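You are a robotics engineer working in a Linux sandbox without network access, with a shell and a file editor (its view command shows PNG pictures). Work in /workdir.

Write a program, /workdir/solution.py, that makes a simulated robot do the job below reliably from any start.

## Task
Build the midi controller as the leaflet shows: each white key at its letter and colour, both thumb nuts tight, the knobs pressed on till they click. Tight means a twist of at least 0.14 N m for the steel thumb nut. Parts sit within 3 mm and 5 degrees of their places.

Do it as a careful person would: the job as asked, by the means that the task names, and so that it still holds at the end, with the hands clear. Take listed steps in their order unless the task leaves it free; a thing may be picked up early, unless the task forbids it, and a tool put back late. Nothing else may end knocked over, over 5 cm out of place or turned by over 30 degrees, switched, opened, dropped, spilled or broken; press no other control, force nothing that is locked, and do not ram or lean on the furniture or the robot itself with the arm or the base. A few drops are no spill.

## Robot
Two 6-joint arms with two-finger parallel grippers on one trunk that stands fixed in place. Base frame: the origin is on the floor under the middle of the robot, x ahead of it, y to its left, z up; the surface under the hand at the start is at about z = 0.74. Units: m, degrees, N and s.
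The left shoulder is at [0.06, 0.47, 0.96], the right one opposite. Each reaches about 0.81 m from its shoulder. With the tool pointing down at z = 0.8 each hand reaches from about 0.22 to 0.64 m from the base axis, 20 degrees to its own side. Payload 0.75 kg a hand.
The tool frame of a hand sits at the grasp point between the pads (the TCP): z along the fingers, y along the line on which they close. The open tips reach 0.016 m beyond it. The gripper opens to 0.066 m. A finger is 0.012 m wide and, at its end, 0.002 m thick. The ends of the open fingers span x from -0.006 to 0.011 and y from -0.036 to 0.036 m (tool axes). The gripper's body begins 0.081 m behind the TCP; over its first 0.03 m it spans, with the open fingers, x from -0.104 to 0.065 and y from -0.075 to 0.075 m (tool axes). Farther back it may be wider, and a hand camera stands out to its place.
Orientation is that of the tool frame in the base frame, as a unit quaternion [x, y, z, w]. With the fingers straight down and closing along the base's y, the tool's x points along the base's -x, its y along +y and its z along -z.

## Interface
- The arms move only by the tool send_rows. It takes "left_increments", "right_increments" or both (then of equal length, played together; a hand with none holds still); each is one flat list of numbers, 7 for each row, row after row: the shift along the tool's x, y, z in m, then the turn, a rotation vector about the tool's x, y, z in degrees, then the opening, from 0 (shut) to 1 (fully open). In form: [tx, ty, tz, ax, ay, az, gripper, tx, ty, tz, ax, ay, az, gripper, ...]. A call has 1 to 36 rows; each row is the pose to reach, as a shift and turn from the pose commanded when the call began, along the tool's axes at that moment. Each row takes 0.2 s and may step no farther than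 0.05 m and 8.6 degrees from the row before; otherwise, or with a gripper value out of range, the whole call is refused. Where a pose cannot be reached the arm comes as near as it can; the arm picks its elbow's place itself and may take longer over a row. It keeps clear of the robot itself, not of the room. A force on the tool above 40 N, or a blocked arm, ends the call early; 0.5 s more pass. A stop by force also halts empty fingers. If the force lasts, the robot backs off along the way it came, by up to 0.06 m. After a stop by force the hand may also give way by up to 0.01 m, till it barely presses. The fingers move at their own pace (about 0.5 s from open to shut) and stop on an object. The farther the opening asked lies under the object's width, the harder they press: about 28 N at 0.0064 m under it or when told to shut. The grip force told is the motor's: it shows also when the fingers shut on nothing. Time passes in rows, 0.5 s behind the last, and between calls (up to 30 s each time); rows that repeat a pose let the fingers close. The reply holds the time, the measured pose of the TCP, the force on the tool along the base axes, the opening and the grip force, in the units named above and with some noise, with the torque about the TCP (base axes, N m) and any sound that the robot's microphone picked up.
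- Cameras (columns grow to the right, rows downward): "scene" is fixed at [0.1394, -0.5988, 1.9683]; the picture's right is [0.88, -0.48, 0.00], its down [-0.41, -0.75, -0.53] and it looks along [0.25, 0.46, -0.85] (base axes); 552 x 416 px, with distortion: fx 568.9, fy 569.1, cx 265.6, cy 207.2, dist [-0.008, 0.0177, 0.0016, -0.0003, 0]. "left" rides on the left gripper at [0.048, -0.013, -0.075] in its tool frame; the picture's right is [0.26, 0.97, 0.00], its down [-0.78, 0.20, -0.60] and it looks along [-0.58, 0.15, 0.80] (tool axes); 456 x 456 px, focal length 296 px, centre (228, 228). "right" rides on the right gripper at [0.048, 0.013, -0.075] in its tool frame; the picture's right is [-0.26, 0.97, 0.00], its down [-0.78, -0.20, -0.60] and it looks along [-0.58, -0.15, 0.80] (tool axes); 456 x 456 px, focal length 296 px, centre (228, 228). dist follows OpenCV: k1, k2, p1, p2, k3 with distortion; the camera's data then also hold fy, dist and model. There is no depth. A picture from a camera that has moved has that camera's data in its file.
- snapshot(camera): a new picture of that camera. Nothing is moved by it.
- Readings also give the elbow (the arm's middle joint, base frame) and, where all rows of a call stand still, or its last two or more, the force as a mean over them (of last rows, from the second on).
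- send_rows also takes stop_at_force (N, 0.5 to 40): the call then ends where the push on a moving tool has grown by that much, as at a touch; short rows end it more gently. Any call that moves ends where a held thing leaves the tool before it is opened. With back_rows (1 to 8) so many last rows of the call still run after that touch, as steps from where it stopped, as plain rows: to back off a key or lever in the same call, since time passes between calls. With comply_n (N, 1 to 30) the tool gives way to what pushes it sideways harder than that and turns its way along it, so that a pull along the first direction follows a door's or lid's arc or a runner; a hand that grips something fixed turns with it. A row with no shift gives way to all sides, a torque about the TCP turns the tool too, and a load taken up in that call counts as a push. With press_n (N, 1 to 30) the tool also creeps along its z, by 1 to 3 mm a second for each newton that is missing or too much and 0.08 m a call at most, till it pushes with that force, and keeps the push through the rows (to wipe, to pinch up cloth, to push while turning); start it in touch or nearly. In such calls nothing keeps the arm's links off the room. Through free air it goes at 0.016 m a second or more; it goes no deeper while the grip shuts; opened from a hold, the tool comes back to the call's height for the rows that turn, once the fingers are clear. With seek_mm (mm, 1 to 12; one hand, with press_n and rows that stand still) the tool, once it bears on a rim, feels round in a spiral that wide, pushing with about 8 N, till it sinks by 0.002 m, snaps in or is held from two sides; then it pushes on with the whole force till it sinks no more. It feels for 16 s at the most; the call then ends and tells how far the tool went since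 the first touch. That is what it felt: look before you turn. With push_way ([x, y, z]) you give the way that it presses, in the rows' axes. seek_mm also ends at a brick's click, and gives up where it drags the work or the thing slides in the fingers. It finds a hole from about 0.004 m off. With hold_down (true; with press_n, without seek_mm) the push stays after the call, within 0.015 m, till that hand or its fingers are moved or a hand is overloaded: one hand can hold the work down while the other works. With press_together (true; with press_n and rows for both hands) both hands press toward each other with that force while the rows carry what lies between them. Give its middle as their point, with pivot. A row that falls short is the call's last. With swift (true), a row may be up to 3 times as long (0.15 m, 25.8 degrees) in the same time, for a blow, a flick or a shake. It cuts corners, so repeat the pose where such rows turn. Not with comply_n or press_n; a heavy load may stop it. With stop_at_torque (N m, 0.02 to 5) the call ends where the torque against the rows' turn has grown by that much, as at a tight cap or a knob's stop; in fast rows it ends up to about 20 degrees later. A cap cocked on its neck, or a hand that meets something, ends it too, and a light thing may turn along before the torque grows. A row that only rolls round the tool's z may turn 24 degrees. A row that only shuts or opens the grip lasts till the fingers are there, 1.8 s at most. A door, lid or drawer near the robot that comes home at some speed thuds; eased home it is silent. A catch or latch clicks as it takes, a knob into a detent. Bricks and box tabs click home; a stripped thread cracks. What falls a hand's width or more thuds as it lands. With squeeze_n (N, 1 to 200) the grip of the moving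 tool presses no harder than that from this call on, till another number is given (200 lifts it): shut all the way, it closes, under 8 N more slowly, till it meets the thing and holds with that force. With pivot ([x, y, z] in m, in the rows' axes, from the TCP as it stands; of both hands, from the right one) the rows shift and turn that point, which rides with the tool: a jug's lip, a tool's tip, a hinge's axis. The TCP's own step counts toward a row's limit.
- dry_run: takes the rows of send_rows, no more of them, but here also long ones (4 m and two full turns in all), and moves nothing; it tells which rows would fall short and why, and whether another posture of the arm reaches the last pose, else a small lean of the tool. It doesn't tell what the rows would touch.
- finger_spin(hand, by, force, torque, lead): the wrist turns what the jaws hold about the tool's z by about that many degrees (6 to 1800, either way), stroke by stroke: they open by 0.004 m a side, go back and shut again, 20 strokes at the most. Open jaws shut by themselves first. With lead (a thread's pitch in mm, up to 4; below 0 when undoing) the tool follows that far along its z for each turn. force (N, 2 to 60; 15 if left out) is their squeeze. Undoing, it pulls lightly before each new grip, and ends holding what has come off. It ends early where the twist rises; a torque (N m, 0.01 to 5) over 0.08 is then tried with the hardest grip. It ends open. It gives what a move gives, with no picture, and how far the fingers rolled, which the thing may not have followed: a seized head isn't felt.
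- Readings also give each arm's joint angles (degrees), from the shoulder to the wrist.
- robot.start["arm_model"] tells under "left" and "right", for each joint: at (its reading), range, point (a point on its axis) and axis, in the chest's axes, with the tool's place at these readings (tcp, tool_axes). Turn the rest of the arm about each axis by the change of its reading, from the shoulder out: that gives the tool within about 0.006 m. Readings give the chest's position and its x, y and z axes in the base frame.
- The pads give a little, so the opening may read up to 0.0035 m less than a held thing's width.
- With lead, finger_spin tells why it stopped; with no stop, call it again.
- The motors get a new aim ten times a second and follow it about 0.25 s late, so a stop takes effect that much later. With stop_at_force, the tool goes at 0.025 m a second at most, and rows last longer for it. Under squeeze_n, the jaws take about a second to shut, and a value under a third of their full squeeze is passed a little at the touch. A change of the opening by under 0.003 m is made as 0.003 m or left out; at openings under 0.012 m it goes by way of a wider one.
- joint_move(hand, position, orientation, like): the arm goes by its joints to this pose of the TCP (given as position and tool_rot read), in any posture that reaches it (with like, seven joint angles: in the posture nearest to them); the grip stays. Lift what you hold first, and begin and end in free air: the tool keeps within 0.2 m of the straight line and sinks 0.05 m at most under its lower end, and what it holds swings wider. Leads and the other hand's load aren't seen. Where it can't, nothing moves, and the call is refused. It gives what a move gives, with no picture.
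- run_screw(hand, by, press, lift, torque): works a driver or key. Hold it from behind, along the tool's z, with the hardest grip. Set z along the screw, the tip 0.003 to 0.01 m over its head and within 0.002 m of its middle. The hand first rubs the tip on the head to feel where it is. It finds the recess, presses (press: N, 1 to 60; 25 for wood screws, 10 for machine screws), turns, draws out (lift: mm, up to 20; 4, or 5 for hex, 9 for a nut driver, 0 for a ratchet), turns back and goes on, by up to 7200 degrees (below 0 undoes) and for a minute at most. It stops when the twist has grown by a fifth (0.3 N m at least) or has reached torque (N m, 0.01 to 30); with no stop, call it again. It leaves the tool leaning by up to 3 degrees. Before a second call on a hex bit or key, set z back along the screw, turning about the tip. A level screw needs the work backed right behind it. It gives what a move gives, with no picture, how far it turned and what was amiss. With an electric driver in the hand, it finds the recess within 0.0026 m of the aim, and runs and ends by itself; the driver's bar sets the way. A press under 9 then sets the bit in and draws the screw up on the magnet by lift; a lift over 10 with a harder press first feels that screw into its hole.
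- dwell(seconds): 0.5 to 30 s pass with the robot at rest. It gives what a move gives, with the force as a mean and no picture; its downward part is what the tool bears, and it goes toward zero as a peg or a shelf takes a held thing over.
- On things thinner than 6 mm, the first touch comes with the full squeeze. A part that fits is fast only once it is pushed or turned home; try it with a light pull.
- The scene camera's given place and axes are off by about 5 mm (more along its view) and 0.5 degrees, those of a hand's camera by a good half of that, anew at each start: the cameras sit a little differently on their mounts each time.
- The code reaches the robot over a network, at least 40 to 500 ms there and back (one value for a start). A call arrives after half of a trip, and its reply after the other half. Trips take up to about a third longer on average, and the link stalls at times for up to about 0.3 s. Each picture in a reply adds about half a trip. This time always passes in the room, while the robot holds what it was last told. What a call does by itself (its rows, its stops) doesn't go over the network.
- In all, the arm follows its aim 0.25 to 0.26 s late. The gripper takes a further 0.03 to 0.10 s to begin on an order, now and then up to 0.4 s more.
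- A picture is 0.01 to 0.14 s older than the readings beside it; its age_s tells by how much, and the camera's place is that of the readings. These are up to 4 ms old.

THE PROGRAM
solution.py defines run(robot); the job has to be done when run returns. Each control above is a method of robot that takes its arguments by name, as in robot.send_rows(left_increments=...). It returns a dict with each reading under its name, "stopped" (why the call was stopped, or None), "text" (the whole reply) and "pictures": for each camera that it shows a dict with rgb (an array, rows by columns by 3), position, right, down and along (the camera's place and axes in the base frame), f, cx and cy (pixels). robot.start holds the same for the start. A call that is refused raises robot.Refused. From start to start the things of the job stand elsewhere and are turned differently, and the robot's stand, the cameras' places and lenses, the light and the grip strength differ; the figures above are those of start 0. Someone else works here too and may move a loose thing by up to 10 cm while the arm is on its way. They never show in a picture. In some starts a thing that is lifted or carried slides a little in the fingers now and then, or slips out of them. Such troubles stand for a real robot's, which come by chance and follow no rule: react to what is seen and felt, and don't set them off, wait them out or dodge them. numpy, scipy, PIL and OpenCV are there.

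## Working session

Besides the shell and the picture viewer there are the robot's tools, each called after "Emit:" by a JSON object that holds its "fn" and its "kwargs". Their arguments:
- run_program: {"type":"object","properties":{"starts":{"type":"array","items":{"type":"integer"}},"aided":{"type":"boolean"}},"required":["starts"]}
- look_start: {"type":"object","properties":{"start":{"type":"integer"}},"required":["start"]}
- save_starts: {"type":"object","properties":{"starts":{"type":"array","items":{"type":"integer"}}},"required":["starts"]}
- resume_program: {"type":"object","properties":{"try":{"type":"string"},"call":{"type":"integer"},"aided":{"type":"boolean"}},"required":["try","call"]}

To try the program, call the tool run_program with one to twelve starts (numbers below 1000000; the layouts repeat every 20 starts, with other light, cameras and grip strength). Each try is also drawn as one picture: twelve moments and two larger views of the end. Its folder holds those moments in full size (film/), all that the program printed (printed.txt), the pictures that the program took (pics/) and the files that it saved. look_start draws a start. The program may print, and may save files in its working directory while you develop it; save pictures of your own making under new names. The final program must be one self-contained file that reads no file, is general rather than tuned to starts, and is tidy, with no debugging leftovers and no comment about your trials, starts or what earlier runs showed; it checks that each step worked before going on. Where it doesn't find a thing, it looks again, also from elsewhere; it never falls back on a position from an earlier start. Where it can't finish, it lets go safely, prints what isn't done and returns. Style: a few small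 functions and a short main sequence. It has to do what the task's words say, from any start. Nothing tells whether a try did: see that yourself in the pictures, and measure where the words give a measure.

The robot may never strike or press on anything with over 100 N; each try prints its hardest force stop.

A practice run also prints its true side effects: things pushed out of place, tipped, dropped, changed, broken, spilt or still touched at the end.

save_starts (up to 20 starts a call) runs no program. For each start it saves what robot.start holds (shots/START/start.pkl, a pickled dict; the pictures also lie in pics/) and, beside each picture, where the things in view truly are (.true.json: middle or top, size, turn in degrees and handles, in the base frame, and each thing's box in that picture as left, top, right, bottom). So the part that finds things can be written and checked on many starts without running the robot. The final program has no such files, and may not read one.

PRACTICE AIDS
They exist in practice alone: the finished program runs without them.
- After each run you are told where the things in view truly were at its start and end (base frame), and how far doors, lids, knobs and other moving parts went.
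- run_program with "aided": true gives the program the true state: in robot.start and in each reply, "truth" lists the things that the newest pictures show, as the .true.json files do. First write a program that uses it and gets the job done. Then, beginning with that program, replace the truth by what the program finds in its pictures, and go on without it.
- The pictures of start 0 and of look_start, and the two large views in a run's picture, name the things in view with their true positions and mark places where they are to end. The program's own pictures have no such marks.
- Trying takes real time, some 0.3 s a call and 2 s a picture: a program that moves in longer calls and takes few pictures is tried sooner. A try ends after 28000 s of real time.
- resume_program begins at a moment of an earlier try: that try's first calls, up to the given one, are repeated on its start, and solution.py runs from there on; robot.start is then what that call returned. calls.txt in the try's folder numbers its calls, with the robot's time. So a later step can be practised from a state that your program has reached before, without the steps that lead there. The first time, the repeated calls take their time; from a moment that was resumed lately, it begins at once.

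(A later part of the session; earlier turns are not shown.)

```bash
cd /workdir; cat src/g_bench.py src/h_plan.py
```

```text
# ---------------------------------------------------------------- what is known of the table


class Bench:
    def __init__(self, robot):
        self.robot, self.arms, self.parts = robot, [Arm(robot, side) for side in SIGN], kit()
        self.case = self.home = self.ground = self.before = None
        self.bare, self.offsets = np.zeros(GRID.shape[:2], bool), itertools.cycle((0, 25, -25))

    def others(self, part=None):
        """The case with what is in it, then the parts that lie about, all but this part."""
        parts = [p for p in self.parts if p is not part and all(p is not arm.held for arm in self.arms)]
        return [(assembly(tuple(p for p in parts if p.seated)), self.case)] + [(p.shape, p.T) for p in parts if not p.seated and p.T is not None]

    def clear(self, shape, T, part=None, margin=1.0):
        """Whether the shape at T keeps off the ground and off everything but part."""
        skin = apply(T, shape.skin)
        ground = np.min([self.ground[tuple(cells(skin[:, :2] + doubt).T)] for doubt in circle(0, 0, 10, 4)], axis=0)
        return ((skin[:, 2] > ground + margin).all()
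                and not any(shape.touches(other, inv(T) @ at, margin) for other, at in self.others(part)))

    def partner(self, arm):
        return self.arms[1 - self.arms.index(arm)]

    def use(self, arm):
        self.partner(arm).park()
        return arm

    def nearest_arm(self, point):
        return self.use(min(self.arms, key=lambda arm: norm(apply(arm.base, shoulder(arm.side)) - point)))

    def map(self, views):
        """The plan of the table in these views; notes where it is bare."""
        plan = floor_plan(views, MAT_Z + 10)
        bare = np.where(self.ground == MAT_Z, plan['mat'], plan['table'] & (self.ground > 0))
        self.bare = np.where(plan['seen'], bare, self.bare)
        return plan

    def vacate(self, part):
        """Notes as bare the place that the part leaves, unless it lay on something."""
        corners = apply(part.T, part.corners)
        if corners[:, 2].min() < MAT_Z + 4:
            self.bare |= heights([(part.shape, part.T)], 8) > 0


PADS = shift(2.4, 0, 12)
HELD_SPREAD = np.array([2, 0.4, 2, 0.7, 3, 0.5])


def see_case(bench, views, part=None):
    """Corrects the case's pose by views of it. Returns whether it was there."""
    (shape, T), *others = bench.others(part)
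    view = views[-1]
    if part is not None and part.T is not None:
        others.append((part.shape, view.tool @ view.arm.in_hand if part is view.arm.held else part.T))
    level, best = shift(*T[:2, 3], MAT_Z) @ turn('z', heading(T)), Fit(None)
    for span in (0, 12):
        if best.share < 0.65:
            start = slide(view, shape, level, span, 4, others) if span else level
            best = max(best, fit(views, shape, start, level, (5, 5, 1.5, 0.4, 0.4, 2), others, (10, 5, 3, 2)), key=lambda f: f.share)
    log('  case', round(best.share, 2), int(best.count), None if best.T is None else (gap(T, best.T), round(best.T[2, 3] - MAT_Z, 1)))  # DEV
    if best.share > 0.42 and best.count > 25:
        bench.case = best.T
    return bench.case is best.T


def locate_case(bench, arm, part=None):
    """Looks for the case from above. Returns the view."""
    for dy in (0, 100, -100):
        for view in look_down(arm, bench.case[:3, 3] + (0, dy, 0), 280):
            if see_case(bench, [view], part):
                return view
            bench.case = getattr(spot_case(view, bench.others(part)[0][0]), 'T', bench.case)
            if see_case(bench, [view], part):
                return view
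    raise Mishap('the case is not to be seen')


def remember(bench, arm):
    """Keeps a picture of the case as it is now, against which a thing that falls on it will show."""
    bench.before = locate_case(bench, arm), bench.case


def see_pin(bench, view, part):
    """Shifts the case so that the stud or shaft for the held part is just where the view shows it."""
    tip, held = bench.case @ part.seat @ shift(z=part.entry), [(part.shape, view.tool @ view.arm.in_hand)]
    fits = [fit([view], PINS[part.kind], tip @ shift(x, y), tip, (2, 2, 0.05, 0.05, 0.05, 0.05), held, (4, 3, 2)) for x, y in circle(0, 0, 1, 4)]
    found = max(fits, key=lambda found: found.share)
    log('  pin', round(found.share, 2), int(found.count), gap(tip, found.T)[:2])  # DEV
    if found.share > 0.5:
        bench.case = pose(at=(found.T - tip)[:3, 3]) @ bench.case


def see_held(view):
    """Corrects the pose of the held part, which the pads leave free to slide and to pivot between them."""
    arm, best = view.arm, Fit(None)
    if arm.empty():
        raise Mishap(f'the {arm.held.name} is no longer in the fingers')
    for slides in ((0,), (0, -5, 5)):
        for x, z, angle in itertools.product(slides, slides, (0, -8, 8)) if best.share < 0.62 else ():
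            start = view.tool @ PADS @ shift(x, 0, z) @ turn('y', angle) @ inv(PADS) @ arm.gripped
            found = fit([view], arm.held.shape, start, start, HELD_SPREAD, (), (8, 5, 3, 2), inv(arm.gripped) @ PADS)
            found.score = found.share - 0.025 * np.hypot(x, z) - 0.01 * abs(angle)
            best = best_of([best, found])
    if best.share > 0.4:
        arm.in_hand = inv(view.tool) @ best.T
    moved = gap(PADS, arm.in_hand @ inv(arm.gripped) @ PADS)
    log('  held', round(best.share, 2), int(best.count), moved, 'w', round(arm.opening, 1))  # DEV
    if norm(moved / HELD_SPREAD) > 2:
        arm.gripped = arm.in_hand
    return view.tool @ arm.in_hand


def levelled(part, T):
    """T without the slight roll or lean that a fit leaves in a thing which lies flat."""
    middle = pose(at=apply(T, part.middle))
    if part.round:
        lean = np.degrees(np.arccos(T[2, 2].clip(-1, 1)))
        flat = 90 * round(lean / 90)
        lean = flat if abs(lean - flat) < 17 else lean
        return middle @ turn('z', np.degrees(np.arctan2(T[1, 2], T[0, 2]))) @ turn('y', lean) @ pose(at=-part.middle)
    now = T[:3, min((1, 2), key=lambda k: abs(T[2, k]))]
    if abs(now[2]) > 0.1:
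        return T
    return middle @ pose(Rotation.align_vectors([now * (1, 1, 0)], [now])[0].as_matrix()) @ inv(middle) @ T


def see_part(bench, view, part):
    """Fits the part near where it is thought to be."""
    others = bench.others(part)
    spread = ((6, 6, 2, 3, 2) if part.T[2, 2] > 0.7 else (5, 5, 5, 5, 5)) + (0.01 if part.round else 6,)
    fits = [fit([view], part.shape, T, part.T, spread, others, (8, 4, 3, 2)) for T in (part.T, slide(view, part.shape, part.T, 8, 0.1 if part.round else 6, others))]
    found = max(fits, key=lambda found: found.share)
    colours = colour_match(part, found.T, [view], others) * stands_out(part, found.T, [view], others)
    found.score = found.share * min(1, found.count / 15) * max(colours, 0.5 * (part.kind == 'nut'))  # steel mirrors what is round it
    log('  part', part.name, round(found.score, 2), round(found.share, 2), int(found.count), gap(part.T, found.T))  # DEV
    return found


def seat_fit(bench, views, part):
    """Fits the part in its seat or just over it."""
    seat, others = bench.case @ part.seat, bench.others(part)
    spread = (0.7, 1.5 if part.kind == 'strip' else 0.7, 5, 1.5, 0.5 if part.round else 3, 0.5)
    starts = itertools.product({0, part.proud}, ((8, 5, 3, 2), (3, 2)))
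    found = max((fit(views, part.shape, seat @ shift(z=z), seat, spread, others, reaches) for z, reaches in starts), key=lambda found: found.share)
    found.score = found.share * min(1, found.count / 12) * colour_match(part, found.T, views, others)
    log('  seat', part.name, round(found.score, 2), round(found.share, 2), int(found.count), (apply(inv(seat) @ found.T, part.holes) - part.holes).ravel())  # DEV
    return found


def sits(bench, views, part, found):
    """Whether this fit has the part in its seat."""
    seat = bench.case @ part.seat
    T = inv(seat) @ found.T
    miss = apply(T, part.holes) - part.holes
    sure = found.score > {'white': 0.6, 'black': 0.33}.get(part.kind, 0.4)
    hinged = part.kind != 'black' or any(pin_shows(seat, view) for view in views)
    return sure and hinged and T[2, 2] > 0.98 and abs(miss[:, :2]).max() < 2.2 and miss[:, 2].max() < 3.7 + part.proud


def inspect(bench, arm, part):
    """Makes sure, from near and from above, that the part is in its seat, and keeps a picture of the case as it is now."""
    near = arm.look()
    see_case(bench, [near], part)
    against_case = inv(bench.case) @ near.camera
    far = locate_case(bench, arm, part)
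    near.camera = bench.case @ against_case
    found = seat_fit(bench, [near, far], part)
    [shot(view, [bench.others(part)[0], (part.shape, found.T)], 'in ' + part.name) for view in (near, far)]  # DEV
    if not sits(bench, [near, far], part, found):
        raise Mishap(f'the {part.name} does not seem to sit right')
    part.T, part.seated, bench.before = found.T, True, (far, bench.case)


def look_closer(bench, part):
    """Looks from two sides at where the part seems to be, at the ends of a round one that lies. Returns whether it is there."""
    middle = apply(part.T, part.middle)
    arm = bench.nearest_arm(middle)
    aside = 0.75 * unit(part.T[:2, 2]) if part.round and abs(part.T[2, 2]) < 0.5 else np.array([0, 0.4])
    views = look_down(arm, middle, 185, -aside) + look_down(arm, middle, 185, aside)
    near = len(views) and CASE.touches(part.shape, inv(bench.case) @ part.T, 30) and see_case(bench, views, part)
    others = bench.others(part)
    spots = [spot_under(part, part.T) @ shift(x) for x in ((0,) if part.round else (0, -15, 15))]
    found = best_of([refine(part, views, part.T, others), identify(part, views, spots, others, bench.ground)])
    if near:
        seated = seat_fit(bench, views, part)
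        part.seated = sits(bench, views, part, seated) and seated.score > found.score - 0.1 or sits(bench, views, part, found)
        found = seated if part.seated else found
    log('closer', part.name, part.seated, round(found.score, 2), found.T[:3, 3], found.T[:3, 2])  # DEV
    [shot(view, [(part.shape, found.T)], 'closer ' + part.name) for view in views]  # DEV
    part.T = levelled(part, found.T) if part.seated or found.score > 0.4 else None
    if part.seated:
        remember(bench, arm)
    return part.T is not None


def find(bench, part):
    """Looks for a part that has got away: in its seat, on the case and on the table round where it was last."""
    part.seated, arm = False, bench.use(bench.before[0].arm)
    arm.grip = FULL_OPENING
    arm.travel(bench.before[0].tool, MAT_Z + 140)
    view = arm.look()
    views = [view if see_case(bench, [view], part) else locate_case(bench, arm, part)]
    changed = changes(views[0], bench.case, *bench.before)
    spots = patches(part, changed, changed, 2)
    if part.T is not None:
        spots.append(spot_under(part, part.T))
        last = spots[-1][:3, 3] + (0, 0, MAT_Z)
        views += [view for dx in (20, -60) for view in look_down(bench.nearest_arm(last), last + (dx, 0, 0))]
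    others = bench.others(part)
    fits = [search(part, views, bench.map(views), others, bench.ground), identify(part, views, spots, others, bench.ground), seat_fit(bench, views[:1], part)]
    log('find', part.name, [(round(f.score, 2), None if f.T is None else f.T[:3, 3].round()) for f in fits], len(spots))  # DEV
    save('find%d' % bench.robot.n, dict(views=[pack(v) for v in views], before=pack(bench.before[0]), case_before=bench.before[1], state=state_of(bench), part=bench.parts.index(part), truth=bench.robot.truth))  # DEV
    for found in sorted(fits, key=lambda found: -found.score):
        part.T = found.T
        if found.score > 0.25 and look_closer(bench, part):
            return
    part.T = None


def spot_all(bench, views):
    """Finds the loose parts in these views: those that have stayed where they were, then the clear ones, then the rest.
    Returns those that need a closer look."""
    plan, doubtful = bench.map(views), []
    loose = sorted((part for part in bench.parts if not part.seated), key=lambda part: -np.ptp(part.corners, axis=0)[0])
    for part in loose:
        if part.T is not None and refine(part, views, part.T, bench.others(part)).score < 0.4:
            part.T = None
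    for sure, part in itertools.product((0.55, 0.25), loose):
        if part.T is None:
            found = search(part, views, plan, bench.others(part), bench.ground)
            log('spot', part.name, round(found.score, 2), None if found.T is None else (found.T[:3, 3], found.T[:3, 2]))  # DEV
            if found.score > sure:
                part.T = levelled(part, found.T)
                if found.score < 0.55 or part.T[2, 2] < 0.9:
                    doubtful.append(part)
    return doubtful


def survey(bench):
    """Looks over the whole table, each time from other places, and more closely at what is in doubt."""
    views, offset = [], next(bench.offsets)
    for arm in bench.arms:
        if not arm.calibrated:
            bench.case = bench.home = calibrate(bench.use(arm), bench.home)
        views += sweep(bench.use(arm), bench.home, offset)
    if bench.ground is None:
        bench.ground = ground_plan(views)
    save('survey%d' % offset, dict(case=bench.case, views=[pack(v) for v in views]))  # DEV
    for part in spot_all(bench, views):
        look_closer(bench, part)


# ---------------------------------------------------------------- choosing grips


def strain(stretches, spare=14):
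    """The cost of reaching this far, with so much of the arm's length kept for corrections."""
    return np.where(stretches < FULL_STRETCH - spare, np.maximum(stretches - 545, 0) ** 2 / 1500, np.inf)


def stance(bench, arm, part, tool, width, T, drop=0, spare=14, rough=False):
    """The best way to have the tool (in the part's frame) on the part at T, or up to drop over it: the cost and the part's pose.
    With rough, the hand may lean against the part's own axes and the fingertips may graze what lies beside it."""
    def cost(S):
        U = T @ S @ tool
        return strain(stretch(arm.side, inv(arm.base) @ U), spare) + 8 * U[2, 1] ** 2 + (arm.joints(U)[5] / 400) ** 2 + 10 * (1 - S[2, 2])
    pads = pose(at=(tool @ PADS)[:3, 3])
    leans = [pads @ turn('x', angle) @ inv(pads) for angle in (-26, -13, 13, 26) if rough and not part.round]
    ways = [(cost(S), T @ S) for S in part.turns + leans if (T @ S @ tool)[2, 2] < -0.55]
    for price, way in sorted(ways, key=lambda way: way[0]):
        if price < 8 and arm.reaches(way @ tool) and arm.free(vantage(way @ tool)):
            for z in np.arange(0, drop + 0.1, 1.0):
                if bench.clear(hand_shape(round(width + 7)), shift(z=z + 3 * rough) @ way @ tool, part, 1 - 2 * rough):
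                    return price + 0.05 * z, shift(z=z) @ way
    return np.inf, None


def holds(bench, part, T, drop=0, rough=False):
    """The cost of each arm and grip that can hold the part at T."""
    costs = {(arm, grip): stance(bench, arm, part, grip.T, grip.width, T, drop, rough=rough)[0] + grip.cost / 2
             for arm in bench.arms for grip in part.grips}
    return {hold: cost for hold, cost in costs.items() if np.isfinite(cost)}


def free_spots(bench, part, rest):
    """Poses in which the part, turned by rest, would lie on bare, even ground with room round it."""
    taken, (length, width, _) = heights(bench.others(part), 2) > 0, np.ptp(part.corners, axis=0)
    bare = cv2.morphologyEx(bench.bare.astype(np.uint8), cv2.MORPH_CLOSE, np.ones((2, 2), np.uint8)) > 0
    if part.T is not None and apply(part.T, part.corners)[:, 2].min() < MAT_Z + 4:
        bare |= heights([(part.shape, part.T)], 4) > 0
    spots, margin = [], 4 if rest[2, 2] > 0.9 else 25
    for yaw, z in itertools.product(range(0, 360, 15 if not part.round else 360 if rest[2, 2] > 0.9 else 45), (MAT_Z, TABLE_Z)):
        room, foot = stencil(length, width + 8, yaw) < 5, stencil(0.7 * length + 2 * margin, width + 2 * margin, yaw) < 0
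        free = cv2.erode((~taken & (bare | (bench.ground < z))).astype(np.uint8), room.astype(np.uint8), borderValue=0)
        free &= cv2.erode((bench.ground == z).astype(np.uint8), foot.astype(np.uint8), borderValue=0)
        free &= cv2.erode((bench.ground <= z).astype(np.uint8), room.astype(np.uint8))
        lying = turn('z', yaw) @ resting(part, rest, z)
        spots += [shift(x, y) @ lying for x, y in GRID[::4, ::4][free[::4, ::4] > 0]]
    return np.array(spots).reshape(-1, 4, 4)


def reach_costs(part, spots, options):
    """For each spot, what each of the options (arm and grip, with a cost of its own) would cost there, going by reach alone."""
    costs = np.full((len(spots), len(options)), np.inf)
    for k, ((arm, grip), cost) in enumerate(options.items()):
        for tool in (S @ grip.T for S in part.turns):
            if (spots[0] @ tool)[2, 2] < -0.55 and abs(spots[0] @ tool)[2, 1] < 0.2:
                stretches = norm(spots[:, :3] @ tool @ (0, 0, -HAND, 1) - apply(arm.base, shoulder(arm.side)))
                costs[:, k] = np.minimum(costs[:, k], cost + strain(stretches + 2))
    return costs


def stopover(bench, part, stages, liking, rest=np.eye(4), drop=0):
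    """A free spot that suits one hold of each stage, and the hold of the first stage for it."""
    spots = free_spots(bench, part, rest)
    if not len(spots) or not all(stages):
        return None
    costs = [reach_costs(part, spots, options) for options in stages]
    total = sum(c.min(1) for c in costs) + liking(spots[:, :3, 3])
    for radius in range(18, 120, 2):
        k = total.argmin()
        if not np.isfinite(total[k]):
            break
        chosen = [next((hold for hold in (list(options)[i] for i in np.argsort(c[k])[:40] if np.isfinite(c[k, i]))
                        if stance(bench, hold[0], part, hold[1].T, hold[1].width + 4, spots[k], drop)[1] is not None), None)
                  for options, c in zip(stages, costs)]
        if all(chosen):
            return *chosen[0], spots[k]
        total[(norm(spots[:, :3, 3] - spots[k, :3, 3]) < radius) & (spots[:, :3, 1] @ spots[k, :3, 1] > 0.93)] = np.inf
    return None


def lay_down(bench, part, takes):
    """A move that lays a round part on its side where a hand can then stand it up."""
    onward = {(arm, grip): grip.cost for arm in bench.arms for grip in part.grips if grip.upright}
    return stopover(bench, part, [takes, onward], lambda at: norm(at[:, :2] - (370, 0)) / 100, turn('y', 90))


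def meeting(bench, giver, part, tool, width):
    """A pose of the part in the air where the other hand can take it by its top from the giver, and that hand's grip."""
    taker = bench.partner(giver)
    grips = [grip for grip in part.grips if grip.upright and apply(grip.T, HAND_POINTS[:4])[:, 2].min() > 25]
    for grip in sorted(grips, key=lambda grip: abs(grip.T[:3, 2] @ tool[:3, 2]) + grip.cost / 4):
        other, a, b = shift(z=-5) @ grip.T, tool[:3, 2], grip.T[:3, 2]
        if abs(a @ b) < 0.5 and not hand_shape(round(width)).touches(hand_shape(round(grip.width + 12)), inv(tool) @ other, 10):
            turned = pose(Rotation.align_vectors([(0, 0, -1), (0, SIGN[giver.side], 0)], [a + b, a - b])[0].as_matrix())
            T = shift(350, 0, MAT_Z + 100) @ turned @ pose(at=-(tool + other)[:3, 3] / 2)
            T = shift(z=max(0, MAT_Z + 75 - apply(T, part.corners)[:, 2].min())) @ T
            if giver.reaches(T @ tool, 10) and taker.reaches(T @ other, 10):
                return T, other, grip.width
    return None


def best_move(bench, part, takes, puts):
    for slack in ({'black': 1, 'nut': 1, 'knob': 1}.get(part.kind, 2), np.inf):
        good = {hold: cost for hold, cost in puts.items() if cost < min(puts.values()) + slack}
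        direct = [hold for hold in takes if hold in good]
        if direct:
            return *min(direct, key=lambda hold: takes[hold] + good[hold]), 'seat'
        move = stopover(bench, part, [takes, good], lambda at: norm(at - bench.case[:3, 3]) / 200)
        if move:
            return move
    if part.round:
        return lay_down(bench, part, takes)
    return next(((arm, grip, 'hand') for arm, grip in sorted(takes, key=takes.get) if meeting(bench, arm, part, grip.T, grip.width)), None)


def plan_move(bench, part):
    """The next move on the part's way to its seat: the arm, the grip and the goal, which is the seat, a spot on the table
    where it changes grips, or the other hand."""
    puts = {hold: cost for hold, cost in holds(bench, part, bench.case @ part.seat, part.drop).items() if hold[1].upright}
    if not puts:
        raise Mishap(f'the place of the {part.name} is out of reach')
    return best_move(bench, part, holds(bench, part, part.T), puts) or best_move(bench, part, holds(bench, part, part.T, rough=True), puts)


def plan_shove(bench, part):
    """An arm, a pose of its shut fingers behind the part, and a level shift by which they push it to where it can be gripped."""
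    for wanted, distance, angle in itertools.product((20, 1), (30, 55, 80), range(0, 360, 45 if part.round else 90)):
        way = spot_under(part, part.T) @ turn('z', angle)
        rear, _, low = apply(inv(way) @ part.T, part.corners).min(0)
        there, push = pose(at=distance * way[:3, 0]) @ part.T, (distance + 12) * way[:3, 0]
        if not (on_table(bench.ground, apply(there, part.middle), 25) and bench.clear(part.shape, shift(z=4) @ there, part, -2)
                and len(holds(bench, part, there, rough=True)) >= wanted):
            continue
        for pitch, yaw, flip, arm in itertools.product((0, 15, 30, 40), range(0, 360, 30), (1, 0), bench.arms):
            start = way @ shift(rear - 12, 0, low + 4) @ turn('z', yaw) @ Grip((0, 0, 0), 0, pitch, flip).T
            tools = [pose(at=share * push) @ start for share in (0, 0.5, 1)]
            if all(arm.reaches(tool, 12) and bench.clear(hand_shape(0), tool, part if k else None, -2) for k, tool in enumerate(tools)):
                return arm, start, push
    raise Mishap(f'there is no way to bring the {part.name} to its place')


def plan_aside(bench, part, case):
    """The move that takes the part to one side of the table, if possible to where it is handy for the case at that pose."""
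    def liking(at):
        return abs(abs(at[:, 1]) - 370) / 40 + abs(at[:, 0] - 420) / 100
    takes = holds(bench, part, part.T) or holds(bench, part, part.T, rough=True)
    return stopover(bench, part, [takes, holds(bench, part, case @ part.seat)], liking) or stopover(bench, part, [takes], liking)
```

```bash
cd /workdir; cat src/i_hands.py src/j_fasten.py
```

```text
# ---------------------------------------------------------------- taking and placing

TIPS = [(2.4, -10, 16.5), (2.4, 10, 16.5)]


def above(tool, height):
    """The tool raised by height, in the plane between its fingers."""
    return tool @ pose(at=height * unit(tool[2, :3] * (1, 0, 1)))


def behind(tool, distance):
    return tool @ shift(z=-distance)


def vantage(goal):
    """A pose from which the camera shows what the fingers would have at goal."""
    return behind(above(goal, 40), 30)


def reach_in(arm, goal, way=above):
    """Lines the fingers up a little short of goal and takes them straight in. Returns the aim that has them there."""
    arm.follow(arm.line(way(goal, 34)), rest=1)
    aim = way(arm.settle(way(goal, 20), TIPS, 1.2), -20)
    arm.glide(aim)
    return aim


def close_on(arm, goal, width, way=above, play=7):
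    """Brings the fingers round something of this width at goal and shuts them."""
    arm.grip = width + play
    reach_in(arm, goal, way)
    arm.set_grip(0)
    log('  grip', round(arm.opening, 1), gap(goal, arm.tool()))  # DEV
    if abs(arm.opening - width) > 3.6:
        arm.set_grip(width + play)
        arm.follow(arm.line(way(goal, 34)))
        raise Mishap('the fingers missed')


def pinched(arm, T, tool):
    """Where in the hand a part is that lay at T and was to be gripped by tool: the jaws centre it, but leave the rest."""
    return PADS @ inv(tool @ PADS @ step(gap(tool @ PADS, inv(T) @ arm.tool() @ PADS) * (1, 0, 1, 0, 1, 0)))


def fetch(bench, arm, part, grip):
    ways = (stance(bench, arm, part, grip.T, grip.width, part.T, rough=rough)[1] for rough in (False, True))
    S = inv(part.T) @ next(way for way in ways if way is not None)
    arm.grip = FULL_OPENING
    arm.travel(vantage(part.T @ S @ grip.T))
    view = arm.look()
    found = see_part(bench, view, part)
    shot(view, [(part.shape, found.T)], 'fetch ' + part.name)  # DEV
    if found.score < 0.33:
        raise Mishap(f'the {part.name} is not where it was')
    part.T = min((levelled(part, found.T) @ spun for spun in part.turns), key=lambda T: norm(gap(part.T, T)[3:]))
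    close_on(arm, shift(z=-2 * (part.kind == 'strip')) @ part.T @ S @ grip.T, grip.width)
    arm.take(part, pinched(arm, part.T @ S, grip.T))
    bench.vacate(part)
    arm.rise(35)


def let_go(arm, way=above):
    """Opens the fingers a little and takes them away to where the camera shows the part."""
    tool, arm.held = arm.tool(), None
    arm.set_grip(arm.opening + 5.5)
    arm.glide(way(tool, 20))
    arm.grip = FULL_OPENING
    arm.follow(arm.line(behind(way(tool, 40), 30)), rest=2)


def set_down(bench, arm, spot):
    part = arm.held
    spot = stance(bench, arm, part, inv(arm.in_hand), arm.width, spot, 6, 0)[1]
    if spot is None:
        raise Mishap(f'the {part.name} cannot be put down as it is held')
    arm.travel(shift(z=35) @ spot @ inv(arm.in_hand))
    see_held(arm.look())
    arm.glide(shift(z=-8.5) @ arm.settle(shift(z=8) @ spot @ inv(arm.in_hand), TIPS, 2.5))
    part.T = spot
    let_go(arm)
    view = arm.look()
    found = see_part(bench, view, part)
    shot(view, [(part.shape, found.T)], 'down ' + part.name)  # DEV
    if found.score < 0.45:
        raise Mishap(f'the {part.name} is not where it was put')
    part.T = levelled(part, found.T)


def hand_over(bench, giver):
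    """Passes the held part to the other hand, which takes it by its top."""
    part, taker = giver.held, bench.partner(giver)
    plan = meeting(bench, giver, part, inv(giver.in_hand), giver.width)
    if plan is None:
        raise Mishap(f'the {part.name} cannot be passed on as it is held')
    T, tool, width = plan
    giver.travel(T @ inv(giver.in_hand), MAT_Z + 70)
    T = see_held(giver.look())
    taker.grip = width + 25
    taker.travel(behind(T @ tool, 55), MAT_Z + 70)
    view, hand = taker.look(), [(hand_shape(round(giver.width)), giver.tool())]
    starts = [T @ shift(x, y) for x in (0, -6, 6) for y in (0, -4, 4, -8, 8)]
    found = max((fit([view], part.shape, start, T, (5, 5, 3, 2, 2, 2), hand) for start in starts), key=lambda found: found.share)
    log('  handover', round(found.share, 2), int(found.count), gap(T, found.T))  # DEV
    shot(view, [(part.shape, found.T)], 'hand ' + part.name)  # DEV
    if found.share < 0.4:
        raise Mishap(f'the {part.name} is not held as it seemed')
    close_on(taker, found.T @ tool, width, behind, 12)
    taker.take(part, pinched(taker, found.T, tool))
    let_go(giver, behind)
    giver.park()


def shove(bench, part):
    """Pushes a part that the fingers cannot get round to where they can."""
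    arm, tool, push = plan_shove(bench, part)
    log('MOVE shove', part.name, arm.side, tool[:3, 3], tool[:3, 2], push)  # DEV
    arm.grip = 0
    bench.use(arm).travel(above(tool, 50))
    aim = reach_in(arm, tool)
    for share in np.linspace(0, 1, 7)[1:]:
        arm.glide(pose(at=share * push) @ aim)
        log('  shove', arm.tool()[:3, 3], arm.force)  # DEV
    arm.rise(35)
    part.T = pose(at=push - 10 * unit(push)) @ part.T
    find(bench, part)


def way_in(bench, arm, part):
    """The part's poses in the case's frame from just over its pins down to where it is let go."""
    end = stance(bench, arm, part, inv(arm.in_hand), arm.width, bench.case @ part.seat, part.drop + 3, 0)[1]
    if end is None:
        raise Mishap(f'the {part.name} cannot be put in as it is held')
    end = inv(bench.case) @ end
    seat = shift(z=part.seat[2, 3] - end[2, 3]) @ end
    end = shift(z=max(end[2, 3] - seat[2, 3] + (part.kind == 'white'), part.proud - 1)) @ seat
    if part.kind != 'strip':
        return [shift(z=part.entry + z) @ seat for z in (2.5, -2.5)] + [end]
    low = min((-1, 1), key=lambda s: stretch(arm.side, bench.case @ seat @ turn('y', 12 * s) @ inv(arm.in_hand)))
    ways = [[seat @ shift(0.5 * s * (tilt > 5), 0, z + 94 * np.sin(np.radians(tilt))) @ turn('y', tilt * s)
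             for tilt, z in ((12, 16), (12, 3), (9, 2), (6, 2), (3, 2))] + [end] for s in (low, -low)]
    return next((way for way in ways if bench.clear(hand_shape(round(arm.width)), bench.case @ way[1] @ inv(arm.in_hand), part)), ways[0])


def line_up(bench, arm, part, offset):
    """Brings the held part over its seat, going by pictures. Returns its way in and the aim that has it at the way's start."""
    planned = way_in(bench, arm, part)
    over = bench.case @ planned[0] @ inv(arm.in_hand)
    arm.travel(behind(over, 35) if part.round else shift(z=22) @ over, MAT_Z + 75)
    for again in (False,) if part.round else (False, True):
        view = arm.look()
        see_held(view)
        if not see_case(bench, [view], part):
            shot(view, [bench.others(part)[0], (part.shape, view.tool @ arm.in_hand)], 'LOST ' + part.name)  # DEV
            locate_case(bench, arm, part)
            return None, None
        if part.round:
            see_pin(bench, view, part)
        way = [bench.case @ shift(*offset) @ T for T in (planned if part.round else way_in(bench, arm, part))]
        holes = apply(arm.in_hand, part.holes)
        miss = apply(view.tool, holes) - apply(way[0], part.holes)
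        log('  miss', miss.ravel())  # DEV
        shot(view, [bench.others(part)[0], (part.shape, view.tool @ arm.in_hand)] + ([(PINS[part.kind], bench.case @ part.seat @ shift(z=part.entry))] if part.round else []), 'hover ' + part.name)  # DEV
        if not again or norm(miss * (1, 1, 0.3)).max() > 0.7:
            aim = arm.settle(way[0] @ inv(arm.in_hand), holes, 0.55)
    return way, aim


def lower_in(arm, part, way, aim):
    """Lowers the held part along its way and trims its place. Returns how far it stays above the way's end."""
    def miss():
        return apply(arm.tool() @ arm.in_hand, part.holes) - apply(T, part.holes)
    trim = aim @ arm.in_hand @ inv(way[0])
    for T in way[1:]:
        aim = pose(at=apply(trim, way[0][:3, 3]) - way[0][:3, 3]) @ pose(trim[:3, :3] @ T[:3, :3], T[:3, 3]) @ inv(arm.in_hand)
        arm.glide(aim)
        log('  sink', miss().ravel(), arm.force)  # DEV
    view = arm.look()
    see_held(view)
    log('  end', miss().ravel(), 'drop', T[2, 3] - MAT_Z - part.seat[2, 3])  # DEV
    shot(view, [(part.shape, view.tool @ arm.in_hand)], 'end ' + part.name)  # DEV
    for _ in range(0 if part.round else 3):
        if miss()[:, 2].max() < 7 and abs(miss()[-1, :2]).max() > 0.8:
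            aim = shift(*-0.7 * miss()[-1, :2]) @ aim
            arm.glide(aim)
            log('  trim', miss().ravel(), arm.force)  # DEV
    return miss()[:, 2].max()


def install(bench, arm):
    part, first = arm.held, arm.in_hand
    for attempt, offset in enumerate([(0, 0), (0, 0), *circle(0, 0, 1.2, 6)[[3, 0, 2, 5, 4, 1]]][:8 if part.round else 4]):
        way, aim = line_up(bench, arm, part, offset)
        slides_down = part.kind == 'rail' or attempt and part.kind == 'black'
        if way and lower_in(arm, part, way, aim) < (9 if slides_down else 4.5 - part.proud / 5):
            break
        arm.rise(15)
        if part.kind in ('black', 'rail') and norm(gap(first, arm.in_hand)[3:]) > 6:
            raise Mishap(f'the {part.name} has turned in the fingers')
    else:
        raise Mishap(f'the {part.name} does not go down')
    part.T = arm.tool() @ arm.in_hand
    let_go(arm)
    inspect(bench, arm, part)


# ---------------------------------------------------------------- nuts and knobs

# The wrist's friction reads as 0.09 N m, so this reading means a twist well over the 0.14 N m that are asked for.
TIGHT = 0.26


def best_stroke(bench, nut):
    """The arm and the longest run of tool poses, in the nut's seat, that turn it clockwise."""
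    seat, runs = bench.case @ nut.seat, []
    for arm, pitch, flip in itertools.product(bench.arms, range(0, 46, 5), (0, 1)):
        grip, run = Grip((pitch / 14, 0, 6), 20, pitch, flip).T, []
        for yaw in np.arange(360, -360, -7.5):
            tool = turn('z', yaw) @ grip
            q = arm.joints(seat @ tool)
            fine = arm.reaches(seat @ tool, 11) and abs(q[3]) < 60 and q[4] > 20 and abs(q[5]) < 160
            if run and abs(q[5] - arm.joints(seat @ run[-1])[5]) > 90:
                run = []
            run = run + [tool] if fine and bench.clear(hand_shape(31), seat @ tool, nut) else []
            runs.append((min(len(run), 25) - pitch / 7, arm, run[-25:]))
    _, arm, run = max(runs, key=lambda run: run[0])
    if len(run) < 5:
        raise Stuck(f'the {nut.name} is out of reach')
    return arm, run


def turn_once(arm, stroke):
    """Grips the nut, turns it through the stroke or till it resists, and goes back. Returns the last twist in N m and two views."""
    arm.glide(stroke[0])
    arm.set_grip(0)
    log('  turn', round(arm.opening, 1), end=' ')  # DEV
    for k in range(1, len(stroke), 3):
        arm.follow([arm.joints(tool) for tool in stroke[k:k + 3]])
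        twist = arm.reply[arm.side + '_moment'][2]
        log(twist, end=' ')  # DEV
        if twist > TIGHT:
            break
    log(round(arm.opening, 1), gap(stroke[min(k + 2, len(stroke) - 1)] @ PADS, arm.tool() @ PADS)[:3])  # DEV
    arm.set_grip(31)
    return twist, views_along(arm, stroke[k::-1])


def views_along(arm, tools):
    """Pictures from where the hand is and from the last of these poses."""
    first = arm.look()
    arm.follow([arm.joints(tool) for tool in tools], rest=2)
    return [first, arm.look()]


def standing(bench, views, part):
    """Sees where a nut or knob stands. Returns its height over its seat."""
    see_case(bench, views, part)
    seat = bench.case @ part.seat
    starts = [seat @ shift(z=z) for z in (0, 3, 6)] + [part.T]
    found = max((fit(views, part.shape, T, seat, (1.5, 1.5, 8, 0.5, 0.5, 9), bench.others(part), (5, 3, 2)) for T in starts), key=lambda found: found.share)
    log('  stands', round(found.share, 2), gap(seat, found.T)[:3])  # DEV
    if found.share < 0.35:
        raise Mishap(f'the {part.name} is not to be seen in its place')
    part.T = pose(seat[:3, :3], found.T[:3, 3])
    return gap(seat, found.T)[2]


def tighten(bench, nut):
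    """Turns the nut down till it has resisted three strokes."""
    arm, stroke = best_stroke(bench, nut)
    log('STROKE', arm.side, len(stroke), stroke[0][:3, 2], 't', arm.reply['clock'])  # DEV
    over = [shift(z=25) @ bench.case @ nut.seat @ tool for tool in stroke[:14]]
    arm.grip = 45
    bench.use(arm).travel(over[-1])
    twists, height = [0], standing(bench, views_along(arm, over[::-1]), nut)
    arm.grip = 31
    arm.follow(arm.line(shift(z=-height) @ nut.T @ stroke[0], 8))
    while not nut.fast and len(twists) * len(stroke) < 600:
        twist, views = turn_once(arm, [shift(z=-height) @ nut.T @ tool for tool in stroke])
        twists.append(twist)
        height = standing(bench, views, nut)
        nut.fast = height < 2 and sum(twist > TIGHT for twist in twists[-5:]) >= 3
    shot(views[-1], [bench.others(nut)[0], (nut.shape, nut.T)], 'tight ' + nut.name)  # DEV
    arm.rise(40)
    print(f'{nut.name}: twist {max(twists):.2f} N m')


def press(bench, knob):
    """Grips the knob where it stands and presses harder and harder till it clicks."""
    seat = bench.case @ knob.seat
    options = holds(bench, knob, seat)
    arm, grip = min(options, key=lambda hold: options[hold] + 4 * hold[1].T[2, 2])
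    tool = inv(seat) @ stance(bench, arm, knob, grip.T, grip.width, seat)[1] @ grip.T
    arm.grip = FULL_OPENING
    bench.use(arm).travel(vantage(seat @ tool))
    height = standing(bench, [arm.look()], knob)
    close_on(arm, shift(z=2 - height) @ knob.T @ tool, grip.width)
    goal = arm.tool()
    for force in np.arange(1, 12, 1.5):
        arm.push(goal, force)
        log('  press', force, (arm.tool() @ PADS - goal @ PADS)[:3, 3], arm.force, arm.q - arm.joints(goal))  # DEV
        home = any(sound in arm.reply['text'] for sound in ('snap', 'click')) or norm(arm.force) > 29
        if home or arm.tool()[2, 3] < goal[2, 3] - 8:
            break
    arm.push(arm.tool(), 0)
    let_go(arm)
    view = arm.look()
    knob.fast = standing(bench, [view], knob) < 4 and home
    shot(view, [bench.others(knob)[0], (knob.shape, knob.T)], 'pressed ' + knob.name)  # DEV
```

```bash
cd /workdir; cat src/k_job.py src/z_main.py; ls dev; cat dev/m5.py dev/mk.sh dev/lib.py dev/k6.py
```

```text
# ---------------------------------------------------------------- the job


def recover(bench, part):
    """After a mishap: frees the hands and finds the part again, unless it is still held."""
    for arm in bench.arms:
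        if arm.held and arm.empty():
            arm.held.T, arm.held = arm.tool() @ arm.in_hand, None
        if not arm.held and arm.grip == 0 and arm.opening > 3:
            arm.set_grip(arm.opening + 9)
        if not arm.parked:
            arm.rise(30)
    if not any(arm.held for arm in bench.arms):
        find(bench, part)


def carry(bench, part, move):
    if move is None:
        return shove(bench, part)
    arm, grip, goal = move
    log('MOVE', part.name, arm.side, np.array(grip.tips), grip.pitch, grip.flip, goal if isinstance(goal, str) else (goal[:3, 3], round(heading(goal))), 't', arm.reply['clock'])  # DEV
    part.shun(grip, 0.5)  # a grip that keeps failing gives way to others
    fetch(bench, bench.use(arm), part, grip)
    if not isinstance(goal, str):
        set_down(bench, arm, goal)
    elif goal == 'seat':
        install(bench, arm)
    else:
        hand_over(bench, arm)
    part.shun(grip, -0.5)


def next_move(bench, part):
    """Plans the part's next move, with a fresh look at the table if it has to be put down there."""
    move = plan_move(bench, part)
    if move is None or not isinstance(move[2], str):
        target = bench.case[:3, 3] - (150, 0, 0) if move is None else move[2][:3, 3]
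        bench.map(look_down(bench.nearest_arm(target) if move is None else bench.use(move[0]), target))
        move = plan_move(bench, part)
    return move


def put_away(bench, arm):
    """Puts the held part on the nearest free spot: upright if it is held so, else as it can lie, else as it hangs."""
    part, held = arm.held, Grip((0, 0, 0), arm.width, 0, 0)
    held.T = inv(arm.in_hand)
    toppled = [turn('y', 90), turn('x', 180)] if part.round else [turn('x', angle) for angle in (90, -90, 180)]
    for rest in [np.eye(4), *toppled, pose((DOWN @ arm.in_hand)[:3, :3])]:
        move = stopover(bench, part, [{(arm, held): 0}], lambda at: norm(at - arm.tool()[:3, 3]) / 100, rest, 6)
        if move:
            return set_down(bench, bench.use(arm), move[2])
    raise Stuck(f'there is no room to put the {part.name} down')


def advance(bench, part):
    """One move on the part's way from where it is to being fast in its seat."""
    if part.seated:
        (tighten if part.kind == 'nut' else press)(bench, part)
    else:
        carry(bench, part, next_move(bench, part))


def persist(bench, part, action, done):
    """Repeats an action on the part till it is done, getting over mishaps."""
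    upset, searches = False, 0
    for _ in range(24):
        holder = next((arm for arm in bench.arms if arm.held), None)
        try:
            if upset:
                upset = False
                recover(bench, part)
            elif holder:
                put_away(bench, holder)
            elif done():
                return
            elif part.T is not None:
                action(bench, part)
            elif searches < 2:
                searches += 1
                survey(bench)
                upset = part.T is None
            else:
                raise Stuck(f'the {part.name} is not to be found')
        except Mishap as mishap:
            print(f'{part.name}: {mishap}')
            log('MISHAP', mishap)  # DEV
            upset = True
    raise Stuck(f'the {part.name} would not go in')


def clear_away(bench, part, case):
    move = plan_aside(bench, part, case) or next_move(bench, part)
    if move and str(move[2]) == 'seat':
        raise Stuck(f'there is no room for the {part.name}')
    carry(bench, part, move)


def pull(bench, target):
    """Draws the case by its front bar to target."""
    def cost(arm, pitch, tool):
        return abs(pitch) / 30 + strain(stretch(arm.side, inv(arm.base) @ bench.case @ tool)) + abs(arm.joints(bench.case @ tool)[5]) / 200
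    grips = [(arm, pitch, BAR @ Grip((0, 0, 0), 12.5, pitch, flip).T) for arm in bench.arms for pitch in range(-30, 31, 6) for flip in (0, 1)]
    arm, _, tool = min(grips, key=lambda grip: cost(*grip))
    bench.use(arm).travel(vantage(bench.case @ tool))
    if not see_case(bench, [arm.look()]):
        raise Mishap('the case is not where it was')
    aim = bench.case @ tool
    close_on(arm, aim, 12.5)
    for _ in range(10):
        miss = (target @ tool - arm.tool())[:2, 3]
        if norm(miss) < 3:
            break
        aim = shift(*miss * min(0.8, 11 / norm(miss))) @ aim
        arm.glide(aim)
        log('  pull', gap(target @ tool, arm.tool()), arm.force)  # DEV
    arm.glide(arm.tool())
    bench.case = arm.tool() @ inv(tool)
    let_go(arm)
    remember(bench, arm)
    log('  drawn', gap(bench.home, bench.case))  # DEV


def precarious(bench, part):
    """Whether the part leans or lies on its side close to the table's edge, where it may slide or roll off."""
    return part.T[2, 2] < 0.98 and not on_table(bench.ground, apply(part.T, part.middle), 42)


def prepare(bench):
    """Puts parts aside that lie badly, then draws the case a little toward the robot, so that the hands reach its back."""
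    def placed_well(part):
        return part.T is None or not (precarious(bench, part) or far > 8 and CASE.touches(part.shape, inv(target) @ part.T, 16))
    far = np.mean([(inv(arm.base) @ bench.home)[0, 3] for arm in bench.arms]) - 480
    target = bench.home @ shift(-np.clip(far, 0, 36))
    remember(bench, bench.use(bench.arms[1]))
    for part in bench.parts:
        persist(bench, part, functools.partial(clear_away, case=target), functools.partial(placed_well, part))
    if far > 8:
        persist(bench, bench.parts[0], lambda *_: pull(bench, target), lambda: gap(target, bench.case)[0] < 8)


def build(bench):
    survey(bench)
    checkpoint(bench, 'survey')  # DEV
    prepare(bench)
    checkpoint(bench, 'drawn')  # DEV
    for part in bench.parts:
        persist(bench, part, advance, lambda: part.seated and part.fast)
        print(f'{part.name}: in place')
        checkpoint(bench, part.name)  # DEV


def withdraw(bench):
    """Puts down what is still held and takes the hands clear."""
    for arm in bench.arms:
        if arm.held:
            with contextlib.suppress(Stuck, Mishap):
                put_away(bench, arm)
        with contextlib.suppress(Mishap):
            arm.park()


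def run(robot):
    bench = Bench(robot)
    try:
        build(bench)
    except (Stuck, Mishap) as reason:
        print(f'Giving up: {reason}.')
    withdraw(bench)
    undone = [part.name for part in bench.parts if not (part.seated and part.fast)]
    print('Not done: ' + ', '.join(undone) if undone else 'The controller is built.')
a1.py
a2.py
a3.py
a4.py
a5.py
a6.py
b1.pkl
b1.py
b2.py
b3.py
b4.py
b5.py
b6.py
b7.py
b8.py
b9.py
base.py
bench0.pkl
bench1.pkl
bench13.pkl
bench14.pkl
bench15.pkl
bench18.pkl
bench2.pkl
bench4.pkl
bench6.pkl
bench8.pkl
c1.py
c2.py
c3.py
c4.py
c5.py
c6.py
c7.py
c8.py
cal.pkl
casem.py
d1.py
d2.py
d3.py
d4.py
d5.py
d6.py
devtools.py
ds.py
e1.py
e2.py
e3.py
e4.py
e5.py
e6.py
ed.py
ev.sh
exp.py
f1.py
f2.py
fake.py
jm.py
k1.py
k2.py
k3.py
k4.py
k5.py
k6.py
k7.py
kin.py
lg.sh
lib.py
m1.py
m2.py
m3.py
m4.py
m5.py
m6.py
m7.py
mk.sh
mkr.sh
mont.py
p1.py
plot.py
py
q1.py
q2.py
res.py
s1.py
s2.py
s3.py
sh.py
sh2.py
sk.py
st.py
state.py
state1.py
state2.py
t1.py
t10.py
t2.py
t3.py
t4.py
t5.py
t6.py
t7.py
t8.py
t9.py
truth.pkl
undef.py
x1.py
x2.py
x3.py
x4.py
x5.py
x6.py
x7.py
x8.py
x9.py
import traceback
def run(robot):
    b=dev_bench(robot);st=which(robot);log('start',st)
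    try:
        if b.home is None: build(b)
        else:
            for p in b.parts:
                persist(b,p,advance,lambda:p.seated and p.fast);checkpoint(b,p.name)
    except Exception as e:
        print(traceback.format_exc()[-300:]);log(traceback.format_exc())
    checkpoint(b,'end')
    withdraw(b)
    print(sum(p.seated and p.fast for p in b.parts),'of 19',b.robot.n)
#!/bin/bash
# usage: mk.sh main.py  -> solution.py from src/*.py (without the z_ main) plus main
cd /workdir; cat src/[a-z]_*.py dev/devtools.py "$1" > solution.py; python3 -m py_compile solution.py
import glob,pickle,sys,os,time
for _f in sorted(glob.glob('/workdir/src/*.py')):
    if os.path.basename(_f)<os.environ.get('UPTO','z'): exec(compile(open(_f).read(),_f,'exec'))
from ds import load,tile,gam
np.set_printoptions(suppress=True,precision=2,linewidth=170)
def given(p): return pose(Rotation.from_matrix(np.array([p['right'],p['down'],p['along']]).T).as_matrix(),np.array(p['position'])*1000)
def nominal_mount(side):
    s={'left':-1,'right':1}[side]
    return shift(48.2,12.75*s,-74.6)@turn('z',-90+14.85*s)@turn('x',36.68)@turn('z',180)
def draw(view,items,sc=2,others=(),mask=False):
    im=cv2.resize(gam(view.rgb.astype(np.uint8)),None,fx=sc,fy=sc,interpolation=cv2.INTER_CUBIC)
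    if mask:
        m=cv2.resize(view.covered.astype(np.uint8),None,fx=sc,fy=sc); cv2.drawContours(im,cv2.findContours(m,cv2.RETR_LIST,cv2.CHAIN_APPROX_NONE)[0],-1,(255,0,255),1)
    for k,(shape,T) in enumerate(items):
        rows=view.edges(shape,T,others)
        if not len(rows): continue
        uv,n,_=view.project(rows,T)
        for p in (uv+0.5)*sc-0.5: cv2.circle(im,tuple((p*16).round().astype(int)),12,[(0,255,255),(255,255,0),(255,0,255),(0,255,0)][k%4],-1,cv2.LINE_AA,4)
    return im
def bundle(make,P,free,obs,iters=3,prior=3.0,bloom=True,verbose=True,reaches=(4,2)):
    """obs: list of dict(view,T,others,spread[,prior]); refines geometry P[free] with per-view poses eliminated."""
    P=dict(P);P0=dict(P)
    for it in range(iters):
        S=make(P);Sd=[]
        for k in free:
            Q=dict(P);Q[k]+=1e-3;Sd.append(make(Q))
        n=len(free)+1;H=np.zeros((n,n));g=np.zeros(n);E=[];sh=[]
        for o in obs:
            v=o['view'];sp=o.get('spread',[10,10,10,3,3,3]);f=fit(v,S,o['T'],o.get('prior',o['T']),sp,o.get('others',()),reaches=reaches);o['T']=f.T;o['fit']=f
            if not f.count: continue
            eye=apply(inv(f.T),v.camera[:3,3]);allr=S.outline(eye)
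            rows,found,normal,w=f.found
            idx=np.array([np.argmin(norm(allr[:,:6]-r[:6])) for r in rows])
            uv,nn,m=v.project(allr[idx],f.T);e=((found-uv)*normal).sum(1);J=np.einsum('ni,nij->nj',normal,m)
            G=np.zeros((len(e),n))
            for j,sd in enumerate(Sd):
                a=sd.outline(eye)
                if len(a)==len(allr): G[:,j]=((v.project(a[idx],f.T)[0]-uv)*normal).sum(1)/1e-3
            if bloom:
                c=v.colours(np.stack([found+1.5*normal,found-1.5*normal],1)).mean(2);G[:,-1]=(c[:,1]-c[:,0])/(c.sum(1)+20)*2
            A=np.linalg.inv(J.T@(J*w[:,None])+np.diag(1/np.array(sp,float)**2));B=J.T@(G*w[:,None])
            H+=G.T@(G*w[:,None])-B.T@A@B;g+=G.T@(w*e)-B.T@A@(J.T@(w*e)-gap(o.get('prior',f.T),f.T)/np.array(sp,float)**2);E.append(np.sqrt((w*e*e).sum()/w.sum()));sh.append(f.share)
        H+=np.eye(n)/prior**2;g[:-1]-=np.array([P[k]-P0[k] for k in free])/prior**2
        d=np.linalg.solve(H,g)
        for k,x in zip(free,d): P[k]+=x
    sd=np.sqrt(np.diag(np.linalg.inv(H)))
    if verbose: print('rms',np.mean(E).round(3),'share',np.mean(sh).round(3),'bloom',d[-1].round(2),' '.join(f'{k}={P[k]:.2f}'+(f'({s:.1f})' if s>0.1 else '') for k,s in zip(free,sd)))
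    return P
_L={}
def dsview(st,i,margin=4):
    if 'cal' not in _L: _L['cal']=pickle.load(open('/workdir/dev/cal.pkl','rb'))
    if st not in _L: _L[st]=load(st)
    c=_L['cal'][st,i];e=_L[st][i]
    v=View(e['pic']['rgb'],c['cam'],finger_mask(c['mount'],e['read'][e['side']+'_gripper_width']*1000,margin));v.cal=c;v.truth=e['truth'];return v
def plan_view(v,T,xr,yr,res,grid=10):
    """picture of plane z=0 of T; x to the right, y up"""
    X,Y=np.meshgrid(np.arange(xr[0],xr[1],res),np.arange(yr[1],yr[0],-res))
    uv=pixel(apply(inv(v.camera)@T,np.dstack([X,Y,0*X]))).astype(np.float32)
    im=gam(np.clip(cv2.remap(v.rgb,uv,None,cv2.INTER_CUBIC),0,255))
    for x in np.arange(np.ceil(xr[0]/grid)*grid,xr[1],grid):
        u=int((x-xr[0])/res);im[-5:,u]=(0,255,255);cv2.putText(im,'%d'%x,(u-8,im.shape[0]-7),0,0.3,(0,255,255))
    for y in np.arange(np.ceil(yr[0]/grid)*grid,yr[1],grid):
        u=min(int((yr[1]-y)/res),len(im)-1);im[u,:5]=(0,255,255);cv2.putText(im,'%d'%y,(6,u+3),0,0.3,(0,255,255))
    return im
class _A: pass
def unpack(d):
    if d['rgb'].ndim<3: d=d|dict(rgb=cv2.imdecode(d['rgb'],1))
    v=View(d['rgb'],d['camera'],np.unpackbits(d['covered'])[:456*456].reshape(456,456)>0);v.q=d['q'];v.tool=d['tool'];v.arm=_A();v.arm.mat_colour=d['mat'];v.arm.side=d['side'];v.arm.mount=d['mount'];return v
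PAL=dict(mat=(90,120,90),grey=(20,20,20),wood=(200,170,110),cheek=(130,70,40),felt=(230,0,0),blue=(60,110,220),orange=(255,140,0),green=(0,220,0),white=(255,255,255))
def planpic(m):
    im=np.full(m['mat'].shape+(3,),(70,0,70),np.uint8)
    for k,c in PAL.items(): im[m[k]]=c
    return np.ascontiguousarray(im[::-1,::-1])
def log(*a,**k): pass
def shot(*a): pass
def save(*a): pass
def trace(*a): pass
class FR:
    def __init__(s): s.start=pickle.load(open('/workdir/shots/0/start.pkl','rb'))
def bench_from(run,tag):
    D=pickle.load(open(glob.glob(f'/workdir/runs/{run}')[0]+f'/ck_{tag}.pkl','rb'));b=Bench(FR())
    for k in('case','home','ground','bare'): setattr(b,k,D[k])
    for p,d in zip(b.parts,D['parts']): vars(p).update(d)
    for a,d in zip(b.arms,D['arms']): vars(a).update(d);a.camera_biases=a.camera_biases or [d['camera_bias']];a.held=None if d['held'] is None else b.parts[d['held']]
    b.part={p.name:p for p in b.parts};return b
def pic_view(b,run,name,opening=66):
    import json
    f=glob.glob(f'/workdir/runs/{run}')[0]+'/pics/'+name;j=json.load(open(f+'.json'));a=b.arms['right' in name]
    q=inverse(a.side,pose(at=-np.median(a.camera_biases,0))@camera_pose(j)@inv(a.nominal_mount))
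    v=View(cv2.imread(f+'.png')[...,::-1],a.tool(q)@a.mount,finger_mask(a.mount,opening,6));v.q,v.tool,v.arm=q,a.tool(q),a;return v
def rectify(v,T,z,x0,x1,y0,y1,s=6):
    X,Y=np.meshgrid(np.arange(x0,x1,1/s),np.arange(y1,y0,-1/s));uv=pixel(apply(inv(v.camera)@T,np.dstack([X,Y,X*0+z]))).astype(np.float32)
    im=cv2.remap(v.rgb,uv,None,cv2.INTER_CUBIC);return (255*(np.clip(im,0,255)/255)**0.6).astype(np.uint8)
def ld(run,i):
    d=pickle.load(open(glob.glob(f'/workdir/runs/{run}')[0]+'/v%03d.pkl'%i,'rb'));v=unpack(d);v.arm.in_hand=d['in_hand'];v.arm.opening=d['opening'];return d,v
from lib import *
import lib
from c4 import truth,STAND
def log(*a,**k): pass
for run in eval(sys.argv[1]):
    d=pickle.load(open(f'/workdir/runs/{run}/survey0.pkl','rb'));V=[unpack(v) for v in d['views']];st=int(run.split('start')[1])
    b=Bench(FR());b.case=b.home=d['case'];b.ground=ground_plan(V);plan=b.map(V);t0=time.time()
    dx,dy=STAND.get(st%20,(-50,-100));toT=shift(575+dx,40+dy,749)@inv(b.case);TT=truth(st);s=''
    spot_all(b,V);pickle.dump((b.case,b.ground,b.bare,[p.T for p in b.parts]),open(f'/tmp/sv{st}.pkl','wb'))
    for p in b.parts:
        if p.T is None: s+=f' [{p.name} none]';continue
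        f=refine(p,V,p.T,b.others(p));c=apply(toT@p.T,p.middle)
        t=min(TT,key=lambda t:norm(np.array(t['centre'])*1000-c));e=norm(np.array(t['centre'])*1000-c);tilt=np.degrees(np.arccos(p.T[2,2]))
        same=t['name'].replace('low ','')==p.name.lower() or p.kind in ('black','nut','rail') and p.kind in t['name']
        s+=f' {p.name[:2] if p.kind!="strip" else "st"}{f.score*100:.0f}'+(f'/t{tilt:.0f}' if tilt>4 else '')+('' if e<5 and same and abs(tilt-t.get('tilt',0))<5 else f'<{c[0]:.0f},{c[1]:.0f},{c[2]:.0f}>' if e>12 else f'!({e:.0f},{t.get("tilt")},{t["name"]})')
    print(st,f'{time.time()-t0:.0f}s',s,flush=True)
```

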